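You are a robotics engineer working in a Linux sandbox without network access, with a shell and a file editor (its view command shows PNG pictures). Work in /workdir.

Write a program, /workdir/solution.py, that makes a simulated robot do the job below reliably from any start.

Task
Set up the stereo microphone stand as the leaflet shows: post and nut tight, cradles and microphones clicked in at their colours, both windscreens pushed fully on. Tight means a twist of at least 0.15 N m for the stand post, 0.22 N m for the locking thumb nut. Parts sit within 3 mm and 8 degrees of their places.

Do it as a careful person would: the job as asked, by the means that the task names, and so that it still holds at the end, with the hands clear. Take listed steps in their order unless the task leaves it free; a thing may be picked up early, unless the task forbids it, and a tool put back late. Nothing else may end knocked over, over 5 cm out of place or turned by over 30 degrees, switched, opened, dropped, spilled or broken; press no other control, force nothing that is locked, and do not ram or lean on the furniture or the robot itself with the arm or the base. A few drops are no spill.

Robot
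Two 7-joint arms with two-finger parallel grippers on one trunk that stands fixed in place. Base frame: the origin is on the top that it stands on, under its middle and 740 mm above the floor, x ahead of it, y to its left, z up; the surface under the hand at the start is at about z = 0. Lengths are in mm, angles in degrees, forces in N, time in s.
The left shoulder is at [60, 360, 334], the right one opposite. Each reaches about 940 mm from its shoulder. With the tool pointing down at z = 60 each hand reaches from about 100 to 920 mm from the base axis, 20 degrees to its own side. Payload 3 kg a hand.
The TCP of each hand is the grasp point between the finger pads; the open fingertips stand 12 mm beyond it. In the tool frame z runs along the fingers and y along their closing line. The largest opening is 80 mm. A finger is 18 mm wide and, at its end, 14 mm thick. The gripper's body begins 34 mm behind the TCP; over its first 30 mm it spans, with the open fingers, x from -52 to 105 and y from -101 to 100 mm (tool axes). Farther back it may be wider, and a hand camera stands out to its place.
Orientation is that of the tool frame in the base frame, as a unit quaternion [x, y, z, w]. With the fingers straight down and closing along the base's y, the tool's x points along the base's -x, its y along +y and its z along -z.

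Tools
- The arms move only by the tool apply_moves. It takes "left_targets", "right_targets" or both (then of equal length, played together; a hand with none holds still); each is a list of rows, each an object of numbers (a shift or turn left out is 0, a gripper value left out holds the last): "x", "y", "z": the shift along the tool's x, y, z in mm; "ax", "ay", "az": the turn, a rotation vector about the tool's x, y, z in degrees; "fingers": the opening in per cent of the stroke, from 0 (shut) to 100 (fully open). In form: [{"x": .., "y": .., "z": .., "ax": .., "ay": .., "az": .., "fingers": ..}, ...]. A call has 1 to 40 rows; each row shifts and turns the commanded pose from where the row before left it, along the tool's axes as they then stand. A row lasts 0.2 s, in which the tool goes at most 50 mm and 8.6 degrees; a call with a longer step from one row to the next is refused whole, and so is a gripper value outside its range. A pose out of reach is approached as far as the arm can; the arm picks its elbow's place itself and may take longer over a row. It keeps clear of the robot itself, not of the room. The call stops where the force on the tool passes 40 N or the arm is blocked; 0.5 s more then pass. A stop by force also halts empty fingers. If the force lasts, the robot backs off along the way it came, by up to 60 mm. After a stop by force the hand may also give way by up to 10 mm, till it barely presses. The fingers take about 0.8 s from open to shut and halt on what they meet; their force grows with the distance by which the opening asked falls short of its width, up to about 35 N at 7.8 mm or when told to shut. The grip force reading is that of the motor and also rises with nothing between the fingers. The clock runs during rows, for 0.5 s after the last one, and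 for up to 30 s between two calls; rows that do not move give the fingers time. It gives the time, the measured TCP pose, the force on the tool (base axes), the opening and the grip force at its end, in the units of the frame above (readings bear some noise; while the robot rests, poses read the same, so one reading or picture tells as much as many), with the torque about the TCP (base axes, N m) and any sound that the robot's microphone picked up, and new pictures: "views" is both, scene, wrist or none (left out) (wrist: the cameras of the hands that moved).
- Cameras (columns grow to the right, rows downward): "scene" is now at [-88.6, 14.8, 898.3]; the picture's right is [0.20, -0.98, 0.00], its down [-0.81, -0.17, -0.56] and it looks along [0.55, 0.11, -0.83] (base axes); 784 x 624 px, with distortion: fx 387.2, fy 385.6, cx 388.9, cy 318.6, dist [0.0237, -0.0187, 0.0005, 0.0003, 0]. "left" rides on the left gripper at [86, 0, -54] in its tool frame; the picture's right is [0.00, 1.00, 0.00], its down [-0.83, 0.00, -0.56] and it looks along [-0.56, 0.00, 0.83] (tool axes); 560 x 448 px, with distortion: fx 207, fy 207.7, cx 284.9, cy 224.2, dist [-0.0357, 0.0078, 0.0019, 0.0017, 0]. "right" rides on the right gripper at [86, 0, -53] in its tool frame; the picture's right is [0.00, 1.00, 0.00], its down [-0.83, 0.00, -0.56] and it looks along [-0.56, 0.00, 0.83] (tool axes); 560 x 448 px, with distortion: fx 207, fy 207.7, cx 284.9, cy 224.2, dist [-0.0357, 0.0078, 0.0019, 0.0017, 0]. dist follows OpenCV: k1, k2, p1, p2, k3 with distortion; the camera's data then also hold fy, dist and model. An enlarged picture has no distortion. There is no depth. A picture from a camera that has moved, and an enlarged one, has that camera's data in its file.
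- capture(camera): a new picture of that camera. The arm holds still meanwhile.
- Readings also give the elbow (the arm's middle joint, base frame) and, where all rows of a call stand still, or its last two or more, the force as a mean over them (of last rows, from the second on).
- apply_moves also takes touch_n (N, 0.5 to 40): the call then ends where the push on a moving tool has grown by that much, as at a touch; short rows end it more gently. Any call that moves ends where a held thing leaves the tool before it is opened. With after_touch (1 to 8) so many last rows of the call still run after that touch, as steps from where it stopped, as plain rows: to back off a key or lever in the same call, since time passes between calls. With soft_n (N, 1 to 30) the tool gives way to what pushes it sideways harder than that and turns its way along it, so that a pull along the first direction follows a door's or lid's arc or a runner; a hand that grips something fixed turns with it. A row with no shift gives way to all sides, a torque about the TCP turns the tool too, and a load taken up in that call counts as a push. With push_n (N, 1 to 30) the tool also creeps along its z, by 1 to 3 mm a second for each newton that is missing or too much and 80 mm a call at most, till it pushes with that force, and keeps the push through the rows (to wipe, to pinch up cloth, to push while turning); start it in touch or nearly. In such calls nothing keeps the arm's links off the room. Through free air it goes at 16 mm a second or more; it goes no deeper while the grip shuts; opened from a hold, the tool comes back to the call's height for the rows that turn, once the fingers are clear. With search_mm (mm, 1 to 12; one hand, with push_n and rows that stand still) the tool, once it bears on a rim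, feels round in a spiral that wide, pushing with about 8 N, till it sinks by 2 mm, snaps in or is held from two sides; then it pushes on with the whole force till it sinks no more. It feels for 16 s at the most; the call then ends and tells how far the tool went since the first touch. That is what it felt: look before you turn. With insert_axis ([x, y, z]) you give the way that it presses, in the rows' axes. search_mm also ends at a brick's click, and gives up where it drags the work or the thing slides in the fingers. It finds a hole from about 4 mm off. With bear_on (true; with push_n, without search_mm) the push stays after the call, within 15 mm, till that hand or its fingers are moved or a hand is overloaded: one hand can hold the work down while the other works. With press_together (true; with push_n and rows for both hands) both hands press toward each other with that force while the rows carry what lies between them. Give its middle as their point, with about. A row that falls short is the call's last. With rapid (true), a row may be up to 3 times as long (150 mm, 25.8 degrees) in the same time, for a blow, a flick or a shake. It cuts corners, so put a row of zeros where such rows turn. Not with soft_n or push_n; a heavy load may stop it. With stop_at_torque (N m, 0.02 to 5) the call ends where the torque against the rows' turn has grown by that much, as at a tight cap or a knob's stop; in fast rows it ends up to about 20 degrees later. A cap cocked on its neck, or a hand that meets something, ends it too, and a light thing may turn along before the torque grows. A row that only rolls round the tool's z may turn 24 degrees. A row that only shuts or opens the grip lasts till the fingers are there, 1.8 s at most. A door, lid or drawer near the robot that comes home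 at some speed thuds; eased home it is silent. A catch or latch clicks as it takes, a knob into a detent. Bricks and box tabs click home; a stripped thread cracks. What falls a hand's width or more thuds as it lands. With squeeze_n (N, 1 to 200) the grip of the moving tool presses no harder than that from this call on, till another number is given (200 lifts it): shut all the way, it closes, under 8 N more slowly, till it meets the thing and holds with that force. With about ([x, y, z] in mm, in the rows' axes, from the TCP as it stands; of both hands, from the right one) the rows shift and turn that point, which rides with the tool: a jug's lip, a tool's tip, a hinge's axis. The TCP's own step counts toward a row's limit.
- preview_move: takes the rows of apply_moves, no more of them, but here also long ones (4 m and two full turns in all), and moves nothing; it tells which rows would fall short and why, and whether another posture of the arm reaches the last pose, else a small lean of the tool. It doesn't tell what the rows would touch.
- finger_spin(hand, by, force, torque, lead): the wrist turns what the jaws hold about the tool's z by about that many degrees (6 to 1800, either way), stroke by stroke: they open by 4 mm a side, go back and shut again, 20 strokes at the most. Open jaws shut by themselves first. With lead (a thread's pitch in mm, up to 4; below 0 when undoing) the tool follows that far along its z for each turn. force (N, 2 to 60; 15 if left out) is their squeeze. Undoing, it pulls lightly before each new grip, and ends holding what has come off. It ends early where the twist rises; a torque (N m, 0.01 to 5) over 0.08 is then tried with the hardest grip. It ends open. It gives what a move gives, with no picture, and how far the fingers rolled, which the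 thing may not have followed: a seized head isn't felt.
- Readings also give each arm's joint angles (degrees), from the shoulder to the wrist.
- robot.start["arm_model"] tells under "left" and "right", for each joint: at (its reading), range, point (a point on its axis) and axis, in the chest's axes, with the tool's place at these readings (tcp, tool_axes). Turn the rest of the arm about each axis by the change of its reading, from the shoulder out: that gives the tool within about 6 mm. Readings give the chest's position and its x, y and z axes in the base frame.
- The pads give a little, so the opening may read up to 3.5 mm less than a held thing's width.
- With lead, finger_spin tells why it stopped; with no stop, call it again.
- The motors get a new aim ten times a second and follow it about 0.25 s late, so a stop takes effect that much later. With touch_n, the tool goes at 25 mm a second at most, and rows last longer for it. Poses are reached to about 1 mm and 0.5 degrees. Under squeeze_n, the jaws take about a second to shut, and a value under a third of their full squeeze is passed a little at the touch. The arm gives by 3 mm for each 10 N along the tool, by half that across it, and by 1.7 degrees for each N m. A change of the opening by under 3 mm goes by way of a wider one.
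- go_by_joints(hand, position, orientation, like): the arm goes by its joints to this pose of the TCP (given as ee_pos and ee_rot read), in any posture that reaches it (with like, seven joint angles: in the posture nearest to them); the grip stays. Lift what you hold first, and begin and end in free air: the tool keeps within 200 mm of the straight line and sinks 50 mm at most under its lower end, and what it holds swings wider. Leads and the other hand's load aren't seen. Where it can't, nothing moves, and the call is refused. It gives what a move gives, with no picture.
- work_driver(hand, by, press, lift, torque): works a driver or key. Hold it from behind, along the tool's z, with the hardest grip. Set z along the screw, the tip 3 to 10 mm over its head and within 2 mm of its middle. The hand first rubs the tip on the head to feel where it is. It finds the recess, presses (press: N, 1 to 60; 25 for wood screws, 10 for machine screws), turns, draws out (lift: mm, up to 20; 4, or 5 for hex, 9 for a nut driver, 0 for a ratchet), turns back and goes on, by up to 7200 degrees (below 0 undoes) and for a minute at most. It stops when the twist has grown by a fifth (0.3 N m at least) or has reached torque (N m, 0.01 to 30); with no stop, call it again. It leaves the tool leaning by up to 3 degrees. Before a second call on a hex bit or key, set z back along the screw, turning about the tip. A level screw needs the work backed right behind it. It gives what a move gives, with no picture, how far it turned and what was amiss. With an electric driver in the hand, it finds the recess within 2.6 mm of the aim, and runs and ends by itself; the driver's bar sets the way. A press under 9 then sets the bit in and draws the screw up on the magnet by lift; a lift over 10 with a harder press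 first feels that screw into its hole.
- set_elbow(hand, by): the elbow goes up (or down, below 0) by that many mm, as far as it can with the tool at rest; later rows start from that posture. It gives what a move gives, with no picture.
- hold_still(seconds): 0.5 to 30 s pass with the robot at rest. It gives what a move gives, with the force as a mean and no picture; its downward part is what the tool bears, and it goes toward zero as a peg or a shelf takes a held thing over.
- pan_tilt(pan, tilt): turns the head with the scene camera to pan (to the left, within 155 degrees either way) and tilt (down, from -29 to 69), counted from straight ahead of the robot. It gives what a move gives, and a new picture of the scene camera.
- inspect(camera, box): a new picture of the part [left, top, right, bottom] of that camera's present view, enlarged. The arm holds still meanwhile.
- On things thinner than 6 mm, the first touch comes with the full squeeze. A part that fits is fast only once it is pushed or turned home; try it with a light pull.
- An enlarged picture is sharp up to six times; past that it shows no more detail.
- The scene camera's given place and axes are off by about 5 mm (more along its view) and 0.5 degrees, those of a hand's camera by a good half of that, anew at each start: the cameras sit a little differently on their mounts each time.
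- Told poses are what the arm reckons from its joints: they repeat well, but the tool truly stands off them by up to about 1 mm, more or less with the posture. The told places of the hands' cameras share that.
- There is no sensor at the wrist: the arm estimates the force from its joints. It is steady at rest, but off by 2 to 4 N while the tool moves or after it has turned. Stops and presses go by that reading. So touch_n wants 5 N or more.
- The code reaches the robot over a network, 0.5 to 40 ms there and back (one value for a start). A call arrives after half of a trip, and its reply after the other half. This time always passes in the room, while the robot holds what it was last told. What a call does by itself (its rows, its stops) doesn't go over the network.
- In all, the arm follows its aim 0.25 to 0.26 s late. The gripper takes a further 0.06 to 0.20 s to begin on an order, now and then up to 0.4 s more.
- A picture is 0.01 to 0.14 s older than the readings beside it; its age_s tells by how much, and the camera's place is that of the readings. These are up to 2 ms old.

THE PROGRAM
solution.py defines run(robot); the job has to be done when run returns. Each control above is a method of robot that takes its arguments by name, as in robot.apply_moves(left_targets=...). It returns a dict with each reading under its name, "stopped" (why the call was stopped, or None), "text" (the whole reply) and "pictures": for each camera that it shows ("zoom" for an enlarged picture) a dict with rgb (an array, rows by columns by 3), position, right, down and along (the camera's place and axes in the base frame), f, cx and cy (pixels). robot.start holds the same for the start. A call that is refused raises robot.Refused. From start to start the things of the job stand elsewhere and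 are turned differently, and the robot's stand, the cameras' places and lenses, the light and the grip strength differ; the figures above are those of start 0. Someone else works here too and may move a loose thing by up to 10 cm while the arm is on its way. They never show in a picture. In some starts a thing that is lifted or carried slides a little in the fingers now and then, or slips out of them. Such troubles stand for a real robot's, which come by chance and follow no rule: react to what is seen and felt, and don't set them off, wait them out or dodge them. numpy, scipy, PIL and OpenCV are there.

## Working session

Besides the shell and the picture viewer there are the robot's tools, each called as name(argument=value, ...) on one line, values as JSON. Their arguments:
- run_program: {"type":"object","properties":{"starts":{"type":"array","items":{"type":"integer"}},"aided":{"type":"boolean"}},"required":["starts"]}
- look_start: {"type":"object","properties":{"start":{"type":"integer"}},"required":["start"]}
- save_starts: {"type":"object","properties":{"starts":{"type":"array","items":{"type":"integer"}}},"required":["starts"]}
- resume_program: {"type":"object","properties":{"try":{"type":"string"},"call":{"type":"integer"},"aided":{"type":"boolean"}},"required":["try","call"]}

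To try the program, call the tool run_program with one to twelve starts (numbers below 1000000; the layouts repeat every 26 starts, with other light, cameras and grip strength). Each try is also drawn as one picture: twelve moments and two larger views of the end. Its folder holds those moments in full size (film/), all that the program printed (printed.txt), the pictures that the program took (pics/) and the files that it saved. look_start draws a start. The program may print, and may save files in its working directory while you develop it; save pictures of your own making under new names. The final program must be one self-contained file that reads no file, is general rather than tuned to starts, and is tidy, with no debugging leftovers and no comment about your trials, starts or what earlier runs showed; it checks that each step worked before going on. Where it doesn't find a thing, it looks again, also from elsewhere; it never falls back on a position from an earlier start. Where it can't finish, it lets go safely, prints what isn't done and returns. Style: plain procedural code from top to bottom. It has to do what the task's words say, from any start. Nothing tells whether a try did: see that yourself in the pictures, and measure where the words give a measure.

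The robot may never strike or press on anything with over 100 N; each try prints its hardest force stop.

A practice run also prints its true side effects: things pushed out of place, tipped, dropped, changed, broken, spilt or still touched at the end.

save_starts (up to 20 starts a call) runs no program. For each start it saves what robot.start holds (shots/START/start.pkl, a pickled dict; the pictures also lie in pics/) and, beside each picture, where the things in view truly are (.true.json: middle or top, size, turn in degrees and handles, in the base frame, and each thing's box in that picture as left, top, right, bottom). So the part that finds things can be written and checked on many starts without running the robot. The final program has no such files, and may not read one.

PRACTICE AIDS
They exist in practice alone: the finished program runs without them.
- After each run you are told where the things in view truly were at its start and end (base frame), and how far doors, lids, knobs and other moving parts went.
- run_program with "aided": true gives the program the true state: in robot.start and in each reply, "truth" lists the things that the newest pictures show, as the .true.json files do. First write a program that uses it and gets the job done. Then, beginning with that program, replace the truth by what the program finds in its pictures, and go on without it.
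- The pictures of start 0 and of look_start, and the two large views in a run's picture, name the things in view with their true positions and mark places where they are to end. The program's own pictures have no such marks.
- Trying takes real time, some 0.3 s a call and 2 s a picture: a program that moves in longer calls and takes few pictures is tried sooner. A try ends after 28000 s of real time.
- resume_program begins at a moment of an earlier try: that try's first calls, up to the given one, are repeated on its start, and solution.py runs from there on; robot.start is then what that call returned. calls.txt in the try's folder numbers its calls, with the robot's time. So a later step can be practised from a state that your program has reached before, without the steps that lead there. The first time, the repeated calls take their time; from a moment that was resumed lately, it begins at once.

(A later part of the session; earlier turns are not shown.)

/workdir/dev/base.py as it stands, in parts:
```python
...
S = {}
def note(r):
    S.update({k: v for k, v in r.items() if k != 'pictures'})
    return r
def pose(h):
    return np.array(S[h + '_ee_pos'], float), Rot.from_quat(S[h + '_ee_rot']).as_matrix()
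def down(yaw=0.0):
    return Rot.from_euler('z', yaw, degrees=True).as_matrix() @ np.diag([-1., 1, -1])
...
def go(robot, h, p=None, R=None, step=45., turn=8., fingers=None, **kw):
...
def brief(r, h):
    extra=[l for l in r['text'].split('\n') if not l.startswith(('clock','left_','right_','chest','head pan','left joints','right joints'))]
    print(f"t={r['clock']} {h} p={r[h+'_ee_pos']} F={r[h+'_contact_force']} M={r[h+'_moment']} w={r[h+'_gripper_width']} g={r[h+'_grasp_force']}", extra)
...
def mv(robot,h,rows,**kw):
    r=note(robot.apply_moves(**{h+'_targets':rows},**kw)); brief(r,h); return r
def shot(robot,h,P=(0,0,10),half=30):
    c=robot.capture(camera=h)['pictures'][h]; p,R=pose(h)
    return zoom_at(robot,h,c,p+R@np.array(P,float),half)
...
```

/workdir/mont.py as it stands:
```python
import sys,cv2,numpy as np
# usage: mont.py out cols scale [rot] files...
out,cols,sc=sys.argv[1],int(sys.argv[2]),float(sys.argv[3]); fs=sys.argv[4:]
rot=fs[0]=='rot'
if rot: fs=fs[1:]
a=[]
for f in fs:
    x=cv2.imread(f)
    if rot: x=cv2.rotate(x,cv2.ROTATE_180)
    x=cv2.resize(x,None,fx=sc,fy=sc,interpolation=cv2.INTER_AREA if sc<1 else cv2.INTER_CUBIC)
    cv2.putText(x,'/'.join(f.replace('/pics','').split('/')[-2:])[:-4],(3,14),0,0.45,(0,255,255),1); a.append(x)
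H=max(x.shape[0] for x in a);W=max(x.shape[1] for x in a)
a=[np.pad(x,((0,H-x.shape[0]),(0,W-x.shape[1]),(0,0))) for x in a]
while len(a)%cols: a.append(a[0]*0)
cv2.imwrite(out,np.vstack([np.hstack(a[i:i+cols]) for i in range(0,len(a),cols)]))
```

run_program(starts=[0], aided=true)

```text
start 0: the program ran to its end; ended at 119 s after 46 calls; force stops 0; side effects: none; picture: runs/009_start0/film.png
truly, at the start (base frame, mm): microphone stand foot middle [527.0, 70.0, 30.0], turned -155.0 degrees; damping ring middle [387.0, -8.0, 14.0], turned -93.0 degrees; stereo bar middle [398.0, 300.0, 31.0], turned 90.0 degrees; foam windscreen middle [414.0, -217.0, 32.0], turned 90.0 degrees; foam windscreen middle [414.0, -157.0, 32.0], turned 90.0 degrees; stand post middle [393.0, -90.0, 71.0], turned 90.0 degrees; locking thumb nut middle [588.0, 387.0, 17.0], turned 102.0 degrees; microphone cradle middle [486.0, 442.0, 28.0], turned -60.0 degrees; white banded microphone middle [527.0, -137.0, 24.0], turned -145.0 degrees; microphone cradle middle [490.0, 374.0, 28.0], turned -38.0 degrees; red banded microphone middle [540.0, -214.0, 31.0], turned 90.0 degrees; microphone caddy middle [483.0, -150.0, 19.0], turned 90.0 degrees; bar rest middle [398.0, 300.0, 15.0], turned 90.0 degrees; microphone project board middle [503.0, 70.0, 5.0], turned 90.0 degrees; green patch plug middle [371.0, -371.0, 7.0], turned 71.0 degrees; green patch plug middle [371.0, -419.0, 7.0], turned -71.0 degrees
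truly, at the end (base frame, mm): microphone stand foot middle [527.0, 70.0, 30.0], turned -155.0 degrees; damping ring middle [387.0, -8.0, 14.0], turned -93.0 degrees; stereo bar middle [398.0, 300.0, 31.0], turned 90.0 degrees; foam windscreen middle [414.0, -217.0, 32.0], turned 90.0 degrees; foam windscreen middle [414.0, -157.0, 32.0], turned 90.0 degrees; stand post middle [527.0, 70.0, 96.0], turned 91.0 degrees; locking thumb nut middle [588.0, 387.0, 17.0], turned 102.0 degrees; microphone cradle middle [486.0, 442.0, 28.0], turned -60.0 degrees; white banded microphone middle [527.0, -137.0, 24.0], turned -145.0 degrees; microphone cradle middle [490.0, 374.0, 28.0], turned -38.0 degrees; red banded microphone middle [540.0, -214.0, 31.0], turned 90.0 degrees; microphone project board middle [503.0, 70.0, 5.0], turned 90.0 degrees; microphone caddy middle [483.0, -150.0, 19.0], turned 90.0 degrees; bar rest middle [398.0, 300.0, 15.0], turned 90.0 degrees; microphone stand leaflet middle [212.0, 103.0, 133.0], turned 92.0 degrees
2.4, -3.1, 0.0] M=[0.49, 0.15, 0.32] w=80.0 g=0.1 []
[392.9, -90.5, 199.7] [-0.706, 0.708, -0.002, 0.001] [-2.8, -2.9, -0.1]
[392.9, -90.4, 199.8] [-0.706, 0.708, -0.002, 0.001] [-2.7, -3.0, 0.0]
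[392.9, -90.5, 199.8] [-0.706, 0.708, -0.002, 0.001] [-2.7, -2.8, -0.2]
[392.9, -90.5, 199.8] [-0.706, 0.708, -0.002, 0.001] [-3.1, -2.8, -0.2]
0.2 [392.9, -90.5, 199.8] [-0.706, 0.708, -0.002, 0.001] [-3.1, -2.6, -0.3]
0.2 [392.9, -90.5, 199.8] [-0.706, 0.708, -0.002, 0.001] [-2.9, -2.5, -0.3]
0.2 [392.9, -90.4, 199.8] [-0.706, 0.708, -0.002, 0.001] [-2.7, -2.5, -0.4]
-0.2 [392.9, -90.4, 199.8] [-0.706, 0.708, -0.002, 0.001] [-2.7, -2.8, -0.3]
-0.2 [392.9, -90.5, 199.8] [-0.706, 0.708, -0.002, 0.001] [-2.7, -2.9, -0.4]
-0.2 [392.9, -90.5, 199.8] [-0.706, 0.708, -0.002, 0.001] [-2.6, -2.8, -0.4]
-0.5 [393.4, -90.0, 200.5] [-0.706, 0.708, -0.002, 0.001] [-2.3, -1.1, -0.6]
0.5 [393.3, -90.0, 200.5] [-0.706, 0.708, -0.002, 0.001] [-2.2, -1.2, -0.3]
t=24.2 right p=[393.1, -90.0, 97.8] F=[-2.2, -1.9, 1.3] M=[0.36, 0.15, 0.2] w=22.7 g=34.8 []
t=26.1 right p=[393.1, -90.1, 160.0] F=[-2.2, -1.8, -2.1] M=[0.22, 0.29, 0.31] w=22.7 g=35.3 []
   damping ring {'centre': [387.0, -8.0, 14.0], 'yaw': -93.0, 'tilt': 0, 'foot_top_z': [9.0, 18.0]}
   foam windscreen {'centre': [414.0, -217.0, 32.0], 'yaw': 90.0, 'tilt': 90, 'foot_top_z': [12.0, 52.0]}
   foam windscreen {'centre': [414.0, -157.0, 32.0], 'yaw': 90.0, 'tilt': 90, 'foot_top_z': [12.0, 52.0]}
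   stand post {'centre': [393.0, -90.0, 133.0], 'yaw': 90.0, 'tilt': 0, 'foot_top_z': [76.0, 190.0]}
   microphone caddy {'centre': [483.0, -150.0, 19.0], 'yaw': 90.0, 'tilt': 0, 'foot_top_z': [9.0, 28.0]}
t=33.5 right p=[527.1, 69.9, 127.6] F=[-1.3, -0.4, -1.8] M=[0.2, 0.03, -0.16] w=22.7 g=35.0 []
t=73.8 right p=[526.8, 69.7, 124.3] F=[1.7, 2.4, 0.4] M=[-0.46, -0.24, -0.51] w=35.8 g=0.1 ['fingers rolled: 720.0', 'strokes: 5']
   microphone stand foot {'centre': [527.0, 70.0, 30.0], 'yaw': -155.0, 'tilt': 0, 'foot_top_z': [9.0, 51.0]}
   stand post {'centre': [527.0, 70.0, 98.0], 'yaw': 90.0, 'tilt': 0, 'foot_top_z': [41.0, 155.0]}
t=118.4 right p=[527.0, 70.0, 122.6] F=[-0.5, -1.1, -0.4] M=[0.27, 0.11, -0.14] w=36.4 g=0.0 ['fingers rolled: 364.0', 'strokes: 5', 'stopped: the twist at the wrist rose to the torque asked for']
   microphone stand foot {'centre': [527.0, 70.0, 30.0], 'yaw': -155.0, 'tilt': 0, 'foot_top_z': [9.0, 51.0]}
   stand post {'centre': [527.0, 70.0, 96.0], 'yaw': 91.0, 'tilt': 0, 'foot_top_z': [39.0, 153.0]}
```

```bash
cd /workdir; python3 mont.py m0.png 4 0.6 runs/009_start0/pics/*zoom.png; tail -25 runs/009_start0/calls.txt | tr '\n' ';'
```

```text
22 25.1 s apply_moves;23 26.1 s hold_still;24 26.1 s capture;25 26.2 s inspect;26 26.2 s capture;27 26.2 s inspect;28 27.8 s apply_moves;29 28.8 s hold_still;30 29.5 s apply_moves;31 30.6 s hold_still;32 30.6 s capture;33 30.6 s inspect;34 33.5 s apply_moves;35 33.6 s capture;36 33.6 s inspect;37 73.8 s finger_spin;38 73.8 s capture;39 73.8 s inspect;40 73.9 s capture;41 73.9 s inspect;42 118.4 s finger_spin;43 118.5 s capture;44 118.5 s inspect;45 118.5 s capture;46 118.5 s inspect;
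```

View /workdir/m0.png

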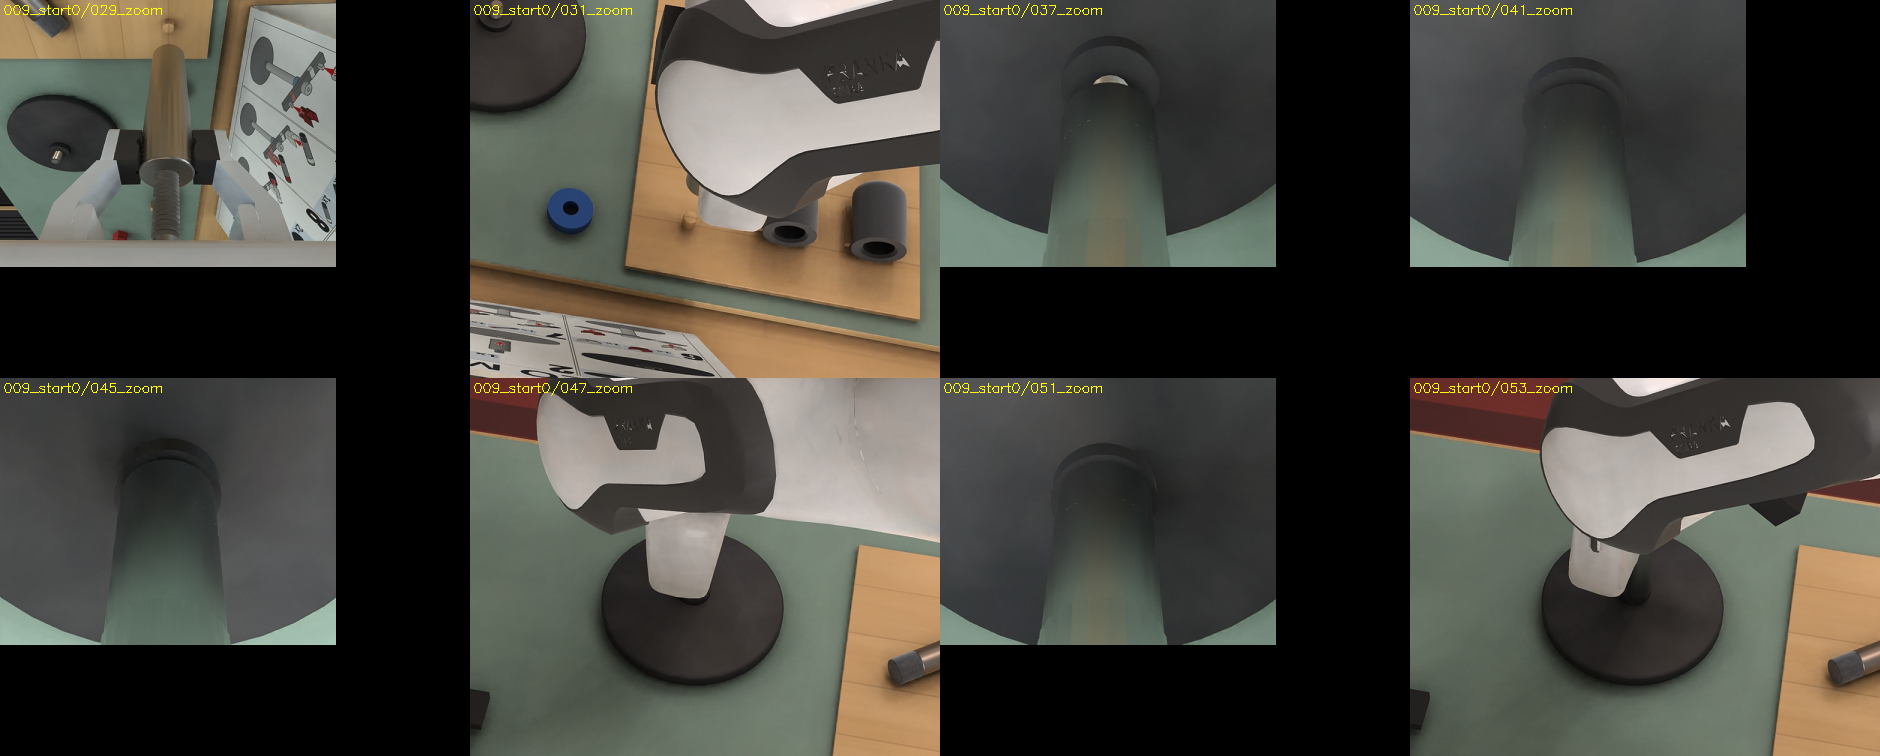

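```bash
cd /workdir && cat >> dev/base.py <<'E'
def tr(robot,*names):
    seen={}
    for cam in ('scene','left','right'):
        for t in robot.capture(camera=cam).get('truth',[]):
            if any(n in t['name'] for n in names): seen[str(t['centre'])+t['name']]=t
    for t in seen.values(): print('  ',t['name'],[v for k,v in t.items() if k not in('name','size')])
    return list(seen.values())
def pick(robot,h,p,R,op=70,up=200):
    p=np.array(p,float)
    go(robot,h,[p[0],p[1],max(pose(h)[0][2],up)],R,fingers=op)
    go(robot,h,p+[0,0,40],R); go(robot,h,p+[0,0,15],R); go(robot,h,p,R)
    mv(robot,h,[{'fingers':0}])
    go(robot,h,[p[0],p[1],up],R); brief(note(robot.hold_still(seconds=0.5)),h)
def over(robot,h,p,R):
    p=np.array(p,float)
    go(robot,h,[p[0],p[1],max(pose(h)[0][2],p[2]+20)],R); go(robot,h,p+[0,0,10],R); go(robot,h,p+[0,0,4],R); go(robot,h,p,R)
def probe(robot,h,n,d=1,lim=8):
    f0=S[h+'_contact_force'][2]; o=[]
    for i in range(n):
        r=note(robot.apply_moves(**{h+'_targets':[{'z':d},{},{}]}))
        ex=[l for l in r['text'].split('\n') if not l.startswith(('clock','left_','right_','chest','head pan','left joints','right joints'))]
        o.append(f"{r[h+'_ee_pos'][2]}:{r[h+'_contact_force'][2]}"+(str(ex) if ex else ''))
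        if r[h+'_contact_force'][2]-f0>lim: break
    print(' '.join(o)); brief(r,h)
E
cat dev/base.py > solution.py; cat >> solution.py <<'E'
def run(robot):
    note(robot.start)
    go(robot,'right',[527,70,250]); go(robot,'right',[520,-300,300],down(0))
    h='left'; X=[526.4,69.8]
    pick(robot,h,[387,-8,22.5],down(-130),60)
    over(robot,h,X+[172],down(-45)); shot(robot,h)
    mv(robot,h,[{'z':2}]*10,touch_n=6); probe(robot,h,15); mv(robot,h,[{'fingers':60}])
    go(robot,h,X+[200]); shot(robot,h,(0,0,55)); tr(robot,'ring')
    pick(robot,h,[398,325,27],down(-90),60)
    over(robot,h,[X[0],X[1]+25,168],down(-90)); shot(robot,h,(-25,0,5),40)
    probe(robot,h,18,2); mv(robot,h,[{'fingers':60}])
    go(robot,h,X+[200]); shot(robot,h,(0,0,55)); tr(robot,'stereo bar')
    pick(robot,h,[588,387,25],down(-90),60)
    over(robot,h,X+[175],down(-90)); shot(robot,h)
    probe(robot,h,20); shot(robot,h)
    tr(robot,'nut')
    r=note(robot.finger_spin(hand=h,by=1800,force=20,lead=1.5,torque=0.3)); brief(r,h)
    shot(robot,h)
    go(robot,h,X+[220]); tr(robot,'nut','stereo bar','foot','post','ring')
E
```

```text
(no output)
```

resume_program(try="009_start0", call=42, aided=true)

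```text
start 0: the program ran to its end; ended at 285 s after 107 calls; force stops 0; side effects: none; picture: runs/010_start0/film.png
truly, at the start (base frame, mm): microphone stand foot middle [527.0, 70.0, 30.0], turned -155.0 degrees; damping ring middle [387.0, -8.0, 14.0], turned -93.0 degrees; stereo bar middle [398.0, 300.0, 31.0], turned 90.0 degrees; foam windscreen middle [414.0, -217.0, 32.0], turned 90.0 degrees; foam windscreen middle [414.0, -157.0, 32.0], turned 90.0 degrees; stand post middle [393.0, -90.0, 71.0], turned 90.0 degrees; locking thumb nut middle [588.0, 387.0, 17.0], turned 102.0 degrees; microphone cradle middle [486.0, 442.0, 28.0], turned -60.0 degrees; white banded microphone middle [527.0, -137.0, 24.0], turned -145.0 degrees; microphone cradle middle [490.0, 374.0, 28.0], turned -38.0 degrees; red banded microphone middle [540.0, -214.0, 31.0], turned 90.0 degrees; microphone caddy middle [483.0, -150.0, 19.0], turned 90.0 degrees; bar rest middle [398.0, 300.0, 15.0], turned 90.0 degrees; microphone project board middle [503.0, 70.0, 5.0], turned 90.0 degrees; green patch plug middle [371.0, -371.0, 7.0], turned 71.0 degrees; green patch plug middle [371.0, -419.0, 7.0], turned -71.0 degrees
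truly, at the end (base frame, mm): microphone stand foot middle [527.0, 70.0, 30.0], turned -155.0 degrees; damping ring middle [528.0, 70.0, 134.0], turned -7.0 degrees; stereo bar middle [528.0, 69.0, 148.0], turned 90.0 degrees; foam windscreen middle [414.0, -217.0, 32.0], turned 90.0 degrees; foam windscreen middle [414.0, -157.0, 32.0], turned 90.0 degrees; stand post middle [527.0, 70.0, 96.0], turned 91.0 degrees; locking thumb nut middle [527.0, 70.0, 156.0], turned 145.0 degrees; microphone cradle middle [486.0, 442.0, 28.0], turned -60.0 degrees; white banded microphone middle [527.0, -137.0, 24.0], turned -145.0 degrees; microphone cradle middle [490.0, 374.0, 28.0], turned -38.0 degrees; red banded microphone middle [540.0, -214.0, 31.0], turned 90.0 degrees; microphone project board middle [503.0, 70.0, 5.0], turned 90.0 degrees; microphone caddy middle [483.0, -150.0, 19.0], turned 90.0 degrees; bar rest middle [398.0, 300.0, 15.0], turned 90.0 degrees; microphone stand leaflet middle [212.0, 103.0, 133.0], turned 92.0 degrees; green patch plug middle [371.0, -371.0, 7.0], turned 71.0 degrees
t=131.1 left p=[387.3, -7.9, 22.7] F=[2.0, 1.6, 0.3] M=[-0.31, 0.25, -0.12] w=30.8 g=35.0 []
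t=133.5 left p=[386.7, -8.4, 199.6] F=[0.7, -0.3, -0.5] M=[-0.25, -0.08, -0.2] w=30.8 g=34.9 []
t=141.0 left p=[526.4, 70.3, 152.1] F=[-0.6, -1.0, -0.4] M=[0.12, -0.05, -0.07] w=30.8 g=35.4 []
151.1:-1.5 150.1:-0.8 148.9:-1.1 148.3:-0.2 147.1:-0.4 145.9:-0.1 144.9:1.1 144.0:0.3 142.9:-0.6 141.7:-0.2 141.3:1.1 141.3:2.1 141.2:4.2 141.2:6.3 141.2:8.5
t=157.9 left p=[526.6, 70.2, 141.2] F=[-2.4, 1.3, 8.5] M=[0.01, 0.13, -0.04] w=30.8 g=35.1 []
t=159.3 left p=[526.6, 70.2, 141.2] F=[0.2, -2.5, -1.5] M=[0.31, 0.04, -0.15] w=47.9 g=0.1 []
   damping ring [[527.0, 70.0, 134.0], -7.0, 0, [129.0, 138.0]]
t=166.3 left p=[398.1, 325.6, 26.9] F=[2.0, -0.1, 1.3] M=[-0.07, 0.08, -0.2] w=27.5 g=34.5 []
t=168.7 left p=[398.1, 323.9, 200.4] F=[2.2, 0.0, -1.9] M=[0.07, 0.11, -0.21] w=27.5 g=35.1 []
165.9:-0.2 164.2:-0.1 162.3:0.0 159.9:-1.1 158.1:-0.9 156.2:-1.3 154.3:-0.8 152.4:-1.1 149.9:-0.8 148.5:0.8 146.0:0.4 144.4:1.1 144.3:5.8 144.2:10.9
t=188.6 left p=[527.2, 95.1, 144.2] F=[-2.5, 2.4, 10.9] M=[-0.18, 0.22, -0.17] w=27.5 g=35.5 []
t=190.1 left p=[527.1, 95.0, 144.2] F=[0.0, 0.9, 1.4] M=[-0.11, -0.09, -0.21] w=47.5 g=0.0 []
   stereo bar [[528.0, 70.0, 148.0], 90.0, 0, [138.0, 158.0]]
t=198.9 left p=[587.6, 387.2, 25.2] F=[1.0, -0.3, 0.0] M=[-0.03, -0.11, -0.09] w=30.5 g=34.9 []
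t=201.2 left p=[588.7, 387.6, 200.0] F=[1.0, -1.2, -1.1] M=[0.11, 0.16, -0.31] w=30.5 g=34.8 []
174.1:1.1 172.7:0.2 172.2:0.1 171.1:0.7 170.1:0.7 168.7:2.0 168.7:1.6 168.7:5.0 168.7:6.9 168.7:9.2
t=217.2 left p=[526.6, 69.9, 168.7] F=[-1.5, 2.8, 9.2] M=[-0.1, -0.05, -0.18] w=30.4 g=34.6 []
   locking thumb nut [[527.0, 70.0, 160.0], 102.0, 0, [152.0, 168.0]]
t=283.9 left p=[526.4, 69.5, 165.2] F=[1.7, 2.2, -0.2] M=[-0.29, 0.12, -0.17] w=47.6 g=0.0 ['fingers rolled: 1040.0', 'strokes: 7']
   microphone stand foot [[527.0, 70.0, 30.0], -155.0, 0, [9.0, 51.0]]
   damping ring [[528.0, 70.0, 134.0], -7.0, 0, [129.0, 138.0]]
   stereo bar [[528.0, 69.0, 148.0], 90.0, 0, [138.0, 158.0]]
   stand post [[527.0, 70.0, 96.0], 91.0, 0, [39.0, 153.0]]
   locking thumb nut [[527.0, 70.0, 156.0], 145.0, 0, [148.0, 164.0]]
```

```bash
cd /workdir && tail -8 runs/010_start0/calls.txt | tr '\n' ';'; cat dev/base.py > solution.py; cat >> solution.py <<'E'
def run(robot):
    note(robot.start)
    h='left'; X=np.array([526.4,69.8])
    r=note(robot.finger_spin(hand=h,by=720,force=20,lead=1.5,torque=0.3)); brief(r,h)
    go(robot,h,[*X,220]); T=tr(robot,'nut','stereo bar','foot','post','ring')
    bar=[t for t in T if t['name']=='stereo bar'][0]
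    a=bar['yaw']; d=np.array([np.cos(np.radians(a)),np.sin(np.radians(a))]); B=np.array(bar['centre'][:2])+[-0.8,0.2]
    for p,yaw,s in (([490,374],-38,1),([486,442],-60,-1)):
        pick(robot,h,p+[38],down(yaw-90),60,230)
        over(robot,h,[*(B+s*75*d),192],down(a-90)); shot(robot,h,(0,0,20))
        probe(robot,h,25,1,20); shot(robot,h,(0,0,20))
        mv(robot,h,[{'fingers':60}]); go(robot,h,[*(B+s*75*d),240])
        tr(robot,'cradle')
    go(robot,h,[520,380,300],down(0))
    h='right'; B=B+[0.8,0]; n=np.array([d[1],-d[0]])
    pick(robot,h,[540-2-30,-214,31],down(0),45,240)
    over(robot,h,[*(B+75*d-30*n),200],down(a-90)); shot(robot,h,(0,0,0),70)
    tr(robot,'red banded')
    probe(robot,h,30,1,20); shot(robot,h,(0,0,0),70)
    tr(robot,'red banded')
E
```

```text
142 217.4 s capture;143 283.9 s finger_spin;144 283.9 s capture;145 283.9 s inspect;146 284.9 s apply_moves;147 284.9 s capture;148 284.9 s capture;149 284.9 s capture;
```

resume_program(try="010_start0", call=143, aided=true)

```text
start 0: the program ran to its end; ended at 455 s after 127 calls; force stops 0; side effects: sp caddy is still touched; sp caddy does not stay where it was left; picture: runs/011_start0/film.png
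truly, at the start (base frame, mm): microphone stand foot middle [527.0, 70.0, 30.0], turned -155.0 degrees; damping ring middle [387.0, -8.0, 14.0], turned -93.0 degrees; stereo bar middle [398.0, 300.0, 31.0], turned 90.0 degrees; foam windscreen middle [414.0, -217.0, 32.0], turned 90.0 degrees; foam windscreen middle [414.0, -157.0, 32.0], turned 90.0 degrees; stand post middle [393.0, -90.0, 71.0], turned 90.0 degrees; locking thumb nut middle [588.0, 387.0, 17.0], turned 102.0 degrees; microphone cradle middle [486.0, 442.0, 28.0], turned -60.0 degrees; white banded microphone middle [527.0, -137.0, 24.0], turned -145.0 degrees; microphone cradle middle [490.0, 374.0, 28.0], turned -38.0 degrees; red banded microphone middle [540.0, -214.0, 31.0], turned 90.0 degrees; microphone caddy middle [483.0, -150.0, 19.0], turned 90.0 degrees; bar rest middle [398.0, 300.0, 15.0], turned 90.0 degrees; microphone project board middle [503.0, 70.0, 5.0], turned 90.0 degrees; green patch plug middle [371.0, -371.0, 7.0], turned 71.0 degrees; green patch plug middle [371.0, -419.0, 7.0], turned -71.0 degrees
truly, at the end (base frame, mm): microphone stand foot middle [528.0, 70.0, 30.0], turned -155.0 degrees; damping ring middle [528.0, 70.0, 134.0], turned -11.0 degrees; stereo bar middle [528.0, 69.0, 148.0], turned 84.0 degrees; foam windscreen middle [366.0, 170.0, 33.0], turned 137.0 degrees; foam windscreen middle [318.0, 221.0, 21.0], turned 99.0 degrees; stand post middle [528.0, 70.0, 96.0], turned 90.0 degrees; locking thumb nut middle [528.0, 70.0, 154.0], turned 77.0 degrees; microphone cradle middle [566.0, -14.0, 25.0], turned 114.0 degrees; white banded microphone middle [517.0, 222.0, 198.0], turned -128.0 degrees; red banded microphone middle [335.0, 154.0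, 60.0], turned 29.0 degrees; microphone caddy middle [483.0, 213.0, 174.0], turned 88.0 degrees; microphone project board middle [503.0, 70.0, 5.0], turned 90.0 degrees; bar rest middle [398.0, 300.0, 15.0], turned 90.0 degrees; microphone stand leaflet middle [208.0, 103.0, 133.0], turned 93.0 degrees
ist rose to the torque asked for']
   microphone stand foot [[527.0, 70.0, 30.0], -155.0, 0, [9.0, 51.0]]
   damping ring [[527.0, 70.0, 134.0], -8.0, 0, [129.0, 138.0]]
   stereo bar [[528.0, 69.0, 148.0], 88.0, 0, [138.0, 158.0]]
   stand post [[527.0, 70.0, 96.0], 90.0, 0, [39.0, 153.0]]
   locking thumb nut [[527.0, 70.0, 154.0], 78.0, 0, [146.0, 162.0]]
t=339.1 left p=[489.7, 374.5, 38.0] F=[1.5, 1.3, 1.0] M=[-0.12, 0.0, -0.04] w=26.6 g=35.1 []
t=341.6 left p=[490.0, 373.5, 230.3] F=[3.0, 1.3, -1.7] M=[-0.07, 0.29, -0.32] w=26.6 g=35.2 []
191.4:-0.4 190.4:-0.3 189.5:-0.2 188.3:-0.7 187.2:-1.1 186.2:1.3 185.9:2.8 184.7:3.0 183.5:0.6 182.6:-0.1 181.5:-1.0 180.3:-0.5 179.2:-0.6 178.3:-0.7 177.1:-0.7 176.4:0.9 176.3:2.2 175.5:2.8['heard: snap'] 175.5:5.5 175.5:7.8 175.5:11.0 175.4:13.3 175.4:15.5 175.3:17.7 175.4:20.1
t=375.9 left p=[530.4, 144.1, 175.4] F=[-6.7, 3.1, 20.1] M=[-0.05, 0.07, -0.53] w=26.6 g=34.8 []
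t=377.4 left p=[530.3, 144.0, 175.3] F=[0.6, -0.9, -1.3] M=[0.26, -0.1, -0.09] w=47.6 g=0.0 []
   microphone cradle [[486.0, 442.0, 28.0], -60.0, 0, [9.0, 47.0]]
   microphone cradle [[531.0, 144.0, 166.0], 87.0, 0, [147.0, 185.0]]
t=386.8 left p=[486.4, 442.3, 37.8] F=[0.6, 1.5, 1.5] M=[-0.24, 0.13, -0.09] w=26.6 g=35.2 []
t=389.4 left p=[485.3, 441.8, 229.5] F=[2.4, 0.7, -0.6] M=[-0.16, 0.15, -0.33] w=26.6 g=34.9 []
191.2:1.2 190.1:0.4 189.1:1.2 187.8:1.0 187.0:1.0 186.9:3.1 186.8:4.7 186.7:6.9 186.8:9.1 186.8:9.2 186.7:11.0 186.7:11.7 186.6:13.3 186.5:14.8 186.5:17.2 186.4:19.2 186.5:20.2 186.5:22.4
t=416.3 left p=[526.9, -6.7, 186.5] F=[0.7, 1.6, 22.4] M=[0.06, 0.26, -0.12] w=26.6 g=35.2 []
t=418.4 left p=[526.7, -6.7, 186.9] F=[0.2, 0.1, -1.8] M=[0.02, -0.06, -0.24] w=47.6 g=0.0 ['heard: thud']
   microphone cradle [[566.0, -14.0, 25.0], 114.0, 90, [9.0, 41.0]]
   microphone cradle [[531.0, 144.0, 166.0], 88.0, 0, [147.0, 185.0]]
t=427.7 right p=[508.6, -213.3, 30.6] F=[0.9, 0.9, 1.2] M=[0.0, -0.03, -0.06] w=26.8 g=35.4 []
t=431.0 right p=[509.3, -213.9, 240.4] F=[0.4, 0.3, -3.9] M=[-0.33, -0.24, -0.26] w=26.8 g=34.8 []
   red banded microphone [[527.0, 146.0, 210.0], 86.0, 17, [183.0, 237.0]]
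201.6:5.1 201.3:6.0 198.6:3.9 198.4:5.1 198.4:6.6 198.3:8.7 198.1:10.4 198.1:11.5 198.0:13.1 198.0:14.7 197.8:16.1 197.8:15.8 197.7:17.1 197.6:18.9 197.5:20.9 197.6:23.0 197.4:24.9
t=454.9 right p=[501.1, 146.9, 197.4] F=[-2.9, -0.5, 24.9] M=[-0.91, -0.52, -0.32] w=26.8 g=35.1 []
   red banded microphone [[335.0, 154.0, 60.0], 29.0, 75, [-2.0, 123.0]]
```

```bash
cd /workdir && head -2 runs/011_start0/printed.txt; grep -n " 37[789]\.\| 38[01]\." runs/011_start0/calls.txt | tr '\n' ';'; cat dev/base.py > solution.py; cat >> solution.py <<'E'
def run(robot):
    note(robot.start)
    go(robot,'left',[520,380,300],down(0))
    h='right'; a=87.6; d=np.array([np.cos(np.radians(a)),np.sin(np.radians(a))]);n=np.array([d[1],-d[0]]); K=np.array([531.1,144.0])
    pick(robot,h,[538,-214,31+7.5],down(0),45,240)
    over(robot,h,[*K,205],down(a-90)); shot(robot,h,(0,0,0),70)
    tr(robot,'red banded')
    probe(robot,h,30,1,5); shot(robot,h,(0,0,10),30)
    tr(robot,'red banded')
    mv(robot,h,[{'z':-2}]); mv(robot,h,[{'fingers':45}]); go(robot,h,[*K,215]); shot(robot,h,(0,0,30),30)
    tr(robot,'red banded')
    mv(robot,h,[{'fingers':0}]); go(robot,h,[*K,211])
    probe(robot,h,30,1,25)
    go(robot,h,[*K,240],fingers=70); shot(robot,h,(0,0,60),40)
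    tr(robot,'red banded','cradle')
    go(robot,h,[430,-157,260])
    pick(robot,h,[414,-157,32],down(0),62,240)
    over(robot,h,[*(K+n*100),177],down(a-90)); shot(robot,h,(24,0,0),40)
    tr(robot,'foam')
    for i in range(40):
        r=note(robot.apply_moves(right_targets=[{'x':2},{},{}]))
        print(r['right_ee_pos'],r['right_contact_force'],'heard' in r['text'],end=';')
        if r['right_contact_force'][0]>18: break
    shot(robot,h,(24,0,0),40)
    tr(robot,'foam','red banded','stereo','foot','nut')
    mv(robot,h,[{'fingers':80}]); go(robot,h,pose(h)[0]+[0,0,80])
    tr(robot,'foam','red banded','stereo','foot','nut')
E
```

```text
t=331.5 left p=[526.2, 70.2, 162.6] F=[2.8, -0.4, -0.4] M=[-0.04, 0.16, -0.17] w=47.6 g=0.1 ['fingers rolled: 419.0', 'strokes: 5', 'stopped: the twist at the wrist rose to the torque asked for']
   microphone stand foot [[527.0, 70.0, 30.0], -155.0, 0, [9.0, 51.0]]
189:189 377.4 s apply_moves;190:190 378.3 s apply_moves;191:191 378.3 s capture;192:192 378.3 s capture;193:193 378.4 s capture;
```

resume_program(try="011_start0", call=190, aided=true)

```text
start 0: the program ran to its end; ended at 506 s after 142 calls; force stops 0; side effects: sp screen2 on the floor; picture: runs/012_start0/film.png
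truly, at the start (base frame, mm): microphone stand foot middle [527.0, 70.0, 30.0], turned -155.0 degrees; damping ring middle [387.0, -8.0, 14.0], turned -93.0 degrees; stereo bar middle [398.0, 300.0, 31.0], turned 90.0 degrees; foam windscreen middle [414.0, -217.0, 32.0], turned 90.0 degrees; foam windscreen middle [414.0, -157.0, 32.0], turned 90.0 degrees; stand post middle [393.0, -90.0, 71.0], turned 90.0 degrees; locking thumb nut middle [588.0, 387.0, 17.0], turned 102.0 degrees; microphone cradle middle [486.0, 442.0, 28.0], turned -60.0 degrees; white banded microphone middle [527.0, -137.0, 24.0], turned -145.0 degrees; microphone cradle middle [490.0, 374.0, 28.0], turned -38.0 degrees; red banded microphone middle [540.0, -214.0, 31.0], turned 90.0 degrees; microphone caddy middle [483.0, -150.0, 19.0], turned 90.0 degrees; bar rest middle [398.0, 300.0, 15.0], turned 90.0 degrees; microphone project board middle [503.0, 70.0, 5.0], turned 90.0 degrees; green patch plug middle [371.0, -371.0, 7.0], turned 71.0 degrees; green patch plug middle [371.0, -419.0, 7.0], turned -71.0 degrees
truly, at the end (base frame, mm): microphone stand foot middle [526.0, 70.0, 30.0], turned -154.0 degrees; damping ring middle [527.0, 71.0, 134.0], turned 7.0 degrees; stereo bar middle [527.0, 70.0, 148.0], turned 105.0 degrees; foam windscreen middle [414.0, -217.0, 32.0], turned 91.0 degrees; foam windscreen middle [748.0, 607.0, -433.0], turned 25.0 degrees; stand post middle [526.0, 70.0, 96.0], turned 105.0 degrees; locking thumb nut middle [526.0, 70.0, 154.0], turned 94.0 degrees; microphone cradle middle [486.0, 442.0, 28.0], turned -60.0 degrees; white banded microphone middle [531.0, -134.0, 24.0], turned -144.0 degrees; microphone cradle middle [508.0, 143.0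, 166.0], turned 105.0 degrees; red banded microphone middle [391.0, 134.0, 19.0], turned 94.0 degrees; microphone project board middle [503.0, 70.0, 5.0], turned 90.0 degrees; bar rest middle [398.0, 300.0, 15.0], turned 90.0 degrees; microphone stand leaflet middle [212.0, 103.0, 133.0], turned 92.0 degrees; microphone caddy middle [483.0, -150.0, 19.0], turned 90.0 degrees
613.4, 140.7, 176.9] [1.2, 0.8, -1.0] False;[610.9, 141.4, 176.9] [0.6, 0.0, -0.1] False;[609.0, 140.9, 176.9] [1.6, 0.9, -0.1] False;[606.9, 140.8, 177.1] [0.6, 0.4, -0.4] False;[604.8, 141.4, 177.2] [1.1, 0.4, -1.2] False;[603.5, 141.2, 177.4] [1.6, 0.5, -0.4] False;[601.3, 141.7, 177.1] [1.4, 0.3, -0.3] False;[599.2, 141.3, 177.0] [0.5, 0.2, -0.7] False;[596.9, 141.9, 177.4] [0.4, 1.1, -0.5] False;[595.4, 141.4, 177.4] [1.3, 1.2, -1.0] False;[593.1, 141.8, 177.4] [1.5, 0.3, -0.8] False;[590.9, 141.3, 177.4] [1.4, 0.2, 0.2] False;[588.7, 142.1, 177.4] [1.9, 0.4, 0.3] False;[587.7, 141.4, 177.5] [1.9, -0.4, 0.1] False;[585.1, 142.1, 177.5] [2.5, 0.1, 0.5] False;[583.4, 141.8, 177.5] [2.3, 1.0, 0.4] False;[580.9, 142.5, 177.7] [2.7, 0.5, 0.0] False;[579.2, 142.1, 177.1] [3.9, 1.2, 1.4] False;[577.1, 142.6, 177.3] [2.5, 1.2, 0.3] False;[575.0, 142.1, 177.3] [1.9, 0.4, 0.3] False;[572.9, 142.9, 177.4] [2.5, 0.3, 1.1] False;[571.8, 142.3, 177.8] [3.1, 1.1, 0.4] False;[570.7, 142.6, 177.4] [4.6, 1.0, 1.7] False;[568.7, 142.9, 177.7] [5.8, 1.3, 1.1] False;[566.5, 142.5, 177.7] [5.6, 2.0, 0.8] False;[564.6, 143.0, 177.6] [4.6, 0.8, 1.6] True;[562.5, 142.6, 177.2] [3.1, 0.7, 0.8] False;[560.2, 143.0, 177.4] [3.4, 2.3, 0.0] False;[558.1, 142.9, 177.1] [3.7, 2.4, -0.5] False;[555.9, 143.1, 177.2] [3.0, 1.6, -0.6] False;[554.2, 143.0, 177.1] [3.5, 1.6, -0.7] False;[551.6, 143.2, 176.9] [2.9, 1.1, -0.1] False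;   microphone stand foot [[526.0, 70.0, 30.0], -154.0, 0, [9.0, 51.0]]
   stereo bar [[527.0, 70.0, 148.0], 105.0, 0, [138.0, 158.0]]
   foam windscreen [[414.0, -217.0, 32.0], 91.0, 90, [12.0, 52.0]]
   foam windscreen [[551.0, 143.0, 178.0], 88.0, 90, [157.0, 198.0]]
   locking thumb nut [[526.0, 70.0, 154.0], 94.0, 0, [146.0, 162.0]]
   red banded microphone [[391.0, 134.0, 19.0], 94.0, 169, [7.0, 31.0]]
t=505.3 right p=[551.3, 143.3, 176.8] F=[0.3, 1.2, -1.2] M=[-0.07, -0.04, -0.2] w=63.8 g=0.0 ['heard: thud']
   microphone stand foot [[526.0, 70.0, 30.0], -154.0, 0, [9.0, 51.0]]
   stereo bar [[527.0, 70.0, 148.0], 105.0, 0, [138.0, 158.0]]
   foam windscreen [[414.0, -217.0, 32.0], 91.0, 90, [12.0, 52.0]]
   foam windscreen [[735.0, 599.0, -237.0], 33.0, 36, [-270.0, -204.0]]
   locking thumb nut [[526.0, 70.0, 154.0], 94.0, 0, [146.0, 162.0]]
   red banded microphone [[391.0, 134.0, 19.0], 94.0, 169, [7.0, 31.0]]
   foam windscreen [[741.0, 603.0, -329.0], 23.0, 34, [-361.0, -297.0]]
   foam windscreen [[746.0, 606.0, -406.0], 23.0, 55, [-440.0, -371.0]]
```

```bash
cd /workdir; python3 mont.py m0.png 3 0.8 rot $(ls runs/012_start0/pics/*zoom.png | tail -6)
```

```text
(no output)
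```

View /workdir/m0.png

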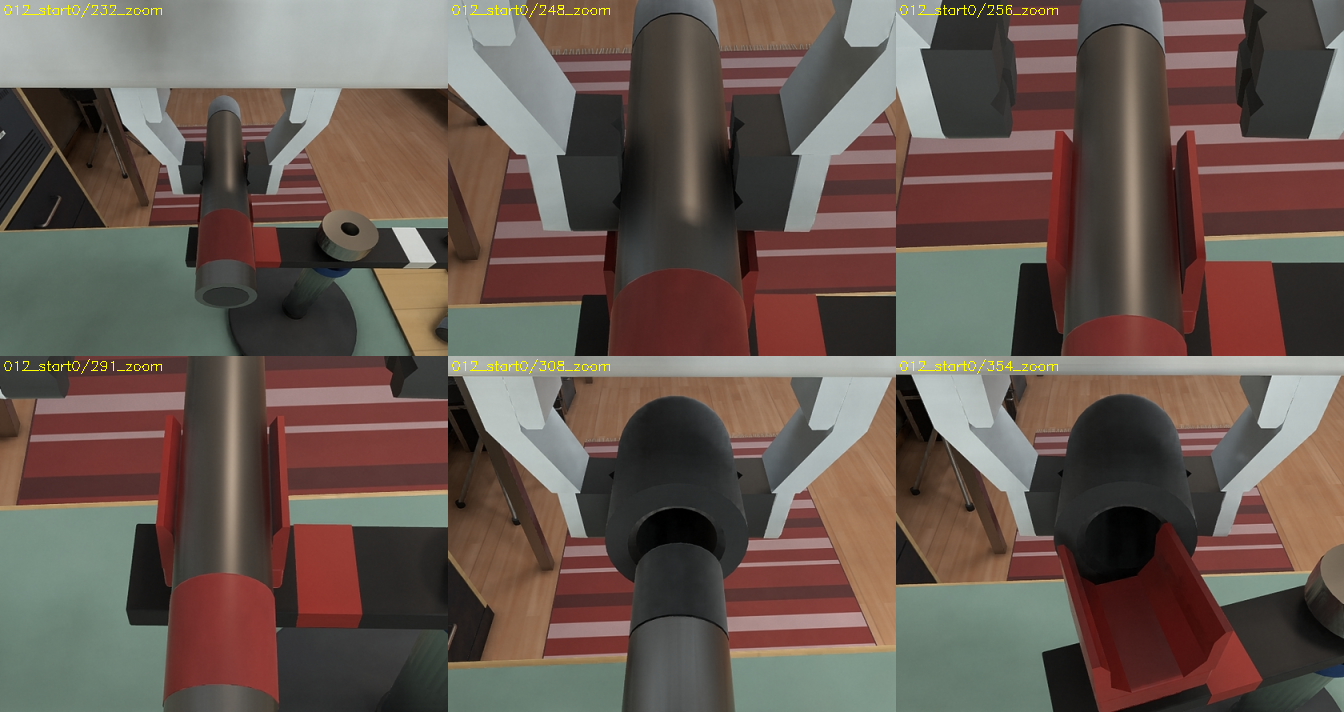

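```bash
cd /workdir && head -c 3300 runs/012_start0/printed.txt; ls -l --time-style=full-iso runs/*/solution.py runs/*/film.png | awk '{print $7,$9}' | cut -c1-8,19-
```

```text
t=387.4 right p=[538.5, -213.6, 38.0] F=[-0.2, 0.8, 0.2] M=[-0.15, -0.18, -0.25] w=19.1 g=34.8 []
t=390.0 right p=[537.0, -214.6, 240.1] F=[2.1, 1.6, -1.7] M=[-0.29, 0.09, -0.3] w=19.1 g=34.9 []
   red banded microphone [[533.0, 145.0, 198.0], 88.0, 6, [187.0, 209.0]]
204.0:-0.9 203.7:-1.4 202.3:-0.5 200.9:0.0 200.6:0.1 199.3:-0.5 197.9:0.5 197.6:0.1 197.4:1.6 197.3:3.2 197.2:4.9
t=408.5 right p=[531.6, 144.6, 197.2] F=[1.1, 0.5, 4.9] M=[-0.33, -0.11, -0.21] w=19.1 g=35.0 []
   red banded microphone [[533.0, 145.0, 190.0], 88.0, 6, [179.0, 201.0]]
t=409.4 right p=[531.6, 144.4, 197.4] F=[1.8, 1.7, 1.9] M=[-0.25, -0.15, -0.27] w=19.1 g=34.7 []
t=410.3 right p=[531.6, 144.4, 196.2] F=[1.2, 1.6, -0.1] M=[-0.16, -0.07, -0.09] w=36.1 g=0.0 []
   red banded microphone [[533.0, 145.0, 179.0], 88.0, 11, [167.0, 191.0]]
t=412.5 right p=[531.2, 144.0, 215.5] F=[0.7, 1.4, 0.0] M=[-0.18, -0.11, -0.03] w=0.0 g=27.0 []
209.6:0.8 208.4:0.9 207.6:0.9 206.3:1.1 205.3:1.0 204.4:1.2 203.2:0.7 202.4:0.4 201.3:0.1 201.1:1.9 201.1:2.0 201.4:4.4['heard: snap'] 201.3:7.5 201.3:8.8 201.3:8.9 201.2:11.2 201.2:12.0 201.2:14.0 201.2:15.9 201.3:17.6 201.2:19.4 201.2:20.8 201.2:22.4 201.2:23.6 201.0:25.4 201.0:27.4
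t=442.6 right p=[532.4, 144.9, 201.0] F=[-0.7, -2.3, 27.4] M=[-0.01, -0.06, -0.23] w=0.0 g=26.6 []
   microphone cradle [[486.0, 442.0, 28.0], -60.0, 0, [9.0, 47.0]]
   microphone cradle [[533.0, 144.0, 166.0], 87.0, 0, [147.0, 185.0]]
   red banded microphone [[535.0, 144.0, 180.0], 87.0, 11, [168.0, 191.0]]
t=451.3 right p=[414.0, -156.8, 31.5] F=[0.9, 2.2, -1.1] M=[-0.24, -0.05, -0.31] w=34.8 g=34.7 []
t=453.9 right p=[414.4, -157.0, 240.2] F=[1.7, 0.6, 0.3] M=[-0.17, 0.02, -0.34] w=34.8 g=34.3 []
   foam windscreen [[414.0, -217.0, 32.0], 91.0, 90, [12.0, 52.0]]
   foam windscreen [[631.0, 140.0, 178.0], 88.0, 90, [158.0, 198.0]]
[629.0, 139.9, 177.3] [2.3, 1.7, 0.5] False;[626.8, 140.6, 177.2] [1.8, 1.1, 0.3] False;[624.9, 140.0, 177.1] [1.7, 1.0, -0.3] False;[622.7, 140.6, 177.0] [0.3, 1.5, -0.3] False;[620.9, 140.6, 177.0] [1.4, 1.5, -0.5] False;[618.9, 140.9, 176.6] [1.5, 1.8, 0.0] False;[616.9, 140.6, 176.7] [1.1, 1.2, 0.2] True;[615.2, 141.0, 177.1] [1.2, 0.9, 0.1] False;[613.4, 140.7, 176.9] [1.2, 0.8, -1.0] False;[610.9, 141.4, 176.9] [0.6, 0.0, -0.1] False;[609.0, 140.9, 176.9] [1.6, 0.9, -0.1] False;[606.9, 140.8, 177.1] [0.6, 0.4, -0.4] False;[604.8, 141.4, 177.2] [1.1, 0.4, -1.2] False;[603.5, 141.2, 177.4] [1.6, 0.5, -0.4] False;[601.3, 141.7, 177.1] [1.4, 0.3, -0.3] False;[599.2, 141.3, 177.0] [0.5, 0.2, -0.7] False;[596.9, 141.9, 177.4] [0.4, 1.1, -0.5] False;[595.4, 141.4, 177.4] [1.3, 1.2, -1.0] False;[593.1, 141.8, 177.4] [1.5, 0.3, -0.8] False;[590.9, 141.3, 177.4] [1.4, 0.2, 0.2] False;[588.7, 142.1, 177.4] [1.9, 0.4, 0.3] False;[587.7, 141.4, 177.5] [1.9, -0.4, 0.1] False;[585.1, 142.1, 177.5] [2.5, 0.1, 0.5] False;[583.4, 141.8, 177.5] [2.3, 1.0, 0.4] False;[580.9, 142.5, 177.7] [2.7, 0.5, 0.0] False;[579.2, 142.1, 177.1] [3.9, 1.2, 1.4] False;[577.1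, 142.6, 177.3] [2.5, 1.2, 0.3] False;[575.0, 142.1, 177.3] [1.9, 0.4, 0.3] False;[572.9, 142.9, 177.4] [2.5, 0.3, 1.1] False;[571.8, 142.3, 177.8] [3.1, 1.1, 0.4] False;[570.7, 142.6, 177.4] [4.6, 1.0, 1.7] False;[568.7, 142.9, 177.7] [5.8, 1.3, 1.1] False;[566.5, 142.5, 177.7] [5.6, 2.000:00:00 runs/004_start0/film.png
22:14:28 runs/004_start0/solution.py
00:00:00 runs/005_start0/film.png
22:16:15 runs/005_start0/solution.py
00:00:00 runs/006_start0/film.png
22:17:59 runs/006_start0/solution.py
00:00:00 runs/007_start0/film.png
22:19:48 runs/007_start0/solution.py
00:00:00 runs/008_start0/film.png
22:22:20 runs/008_start0/solution.py
00:00:00 runs/008_start14/film.png
22:22:19 runs/008_start14/solution.py
00:00:00 runs/008_start21/film.png
22:22:18 runs/008_start21/solution.py
00:00:00 runs/009_start0/film.png
22:27:48 runs/009_start0/solution.py
00:00:00 runs/010_start0/film.png
22:32:56 runs/010_start0/solution.py
00:00:00 runs/011_start0/film.png
22:41:57 runs/011_start0/solution.py
00:00:00 runs/012_start0/film.png
22:56:58 runs/012_start0/solution.py
```

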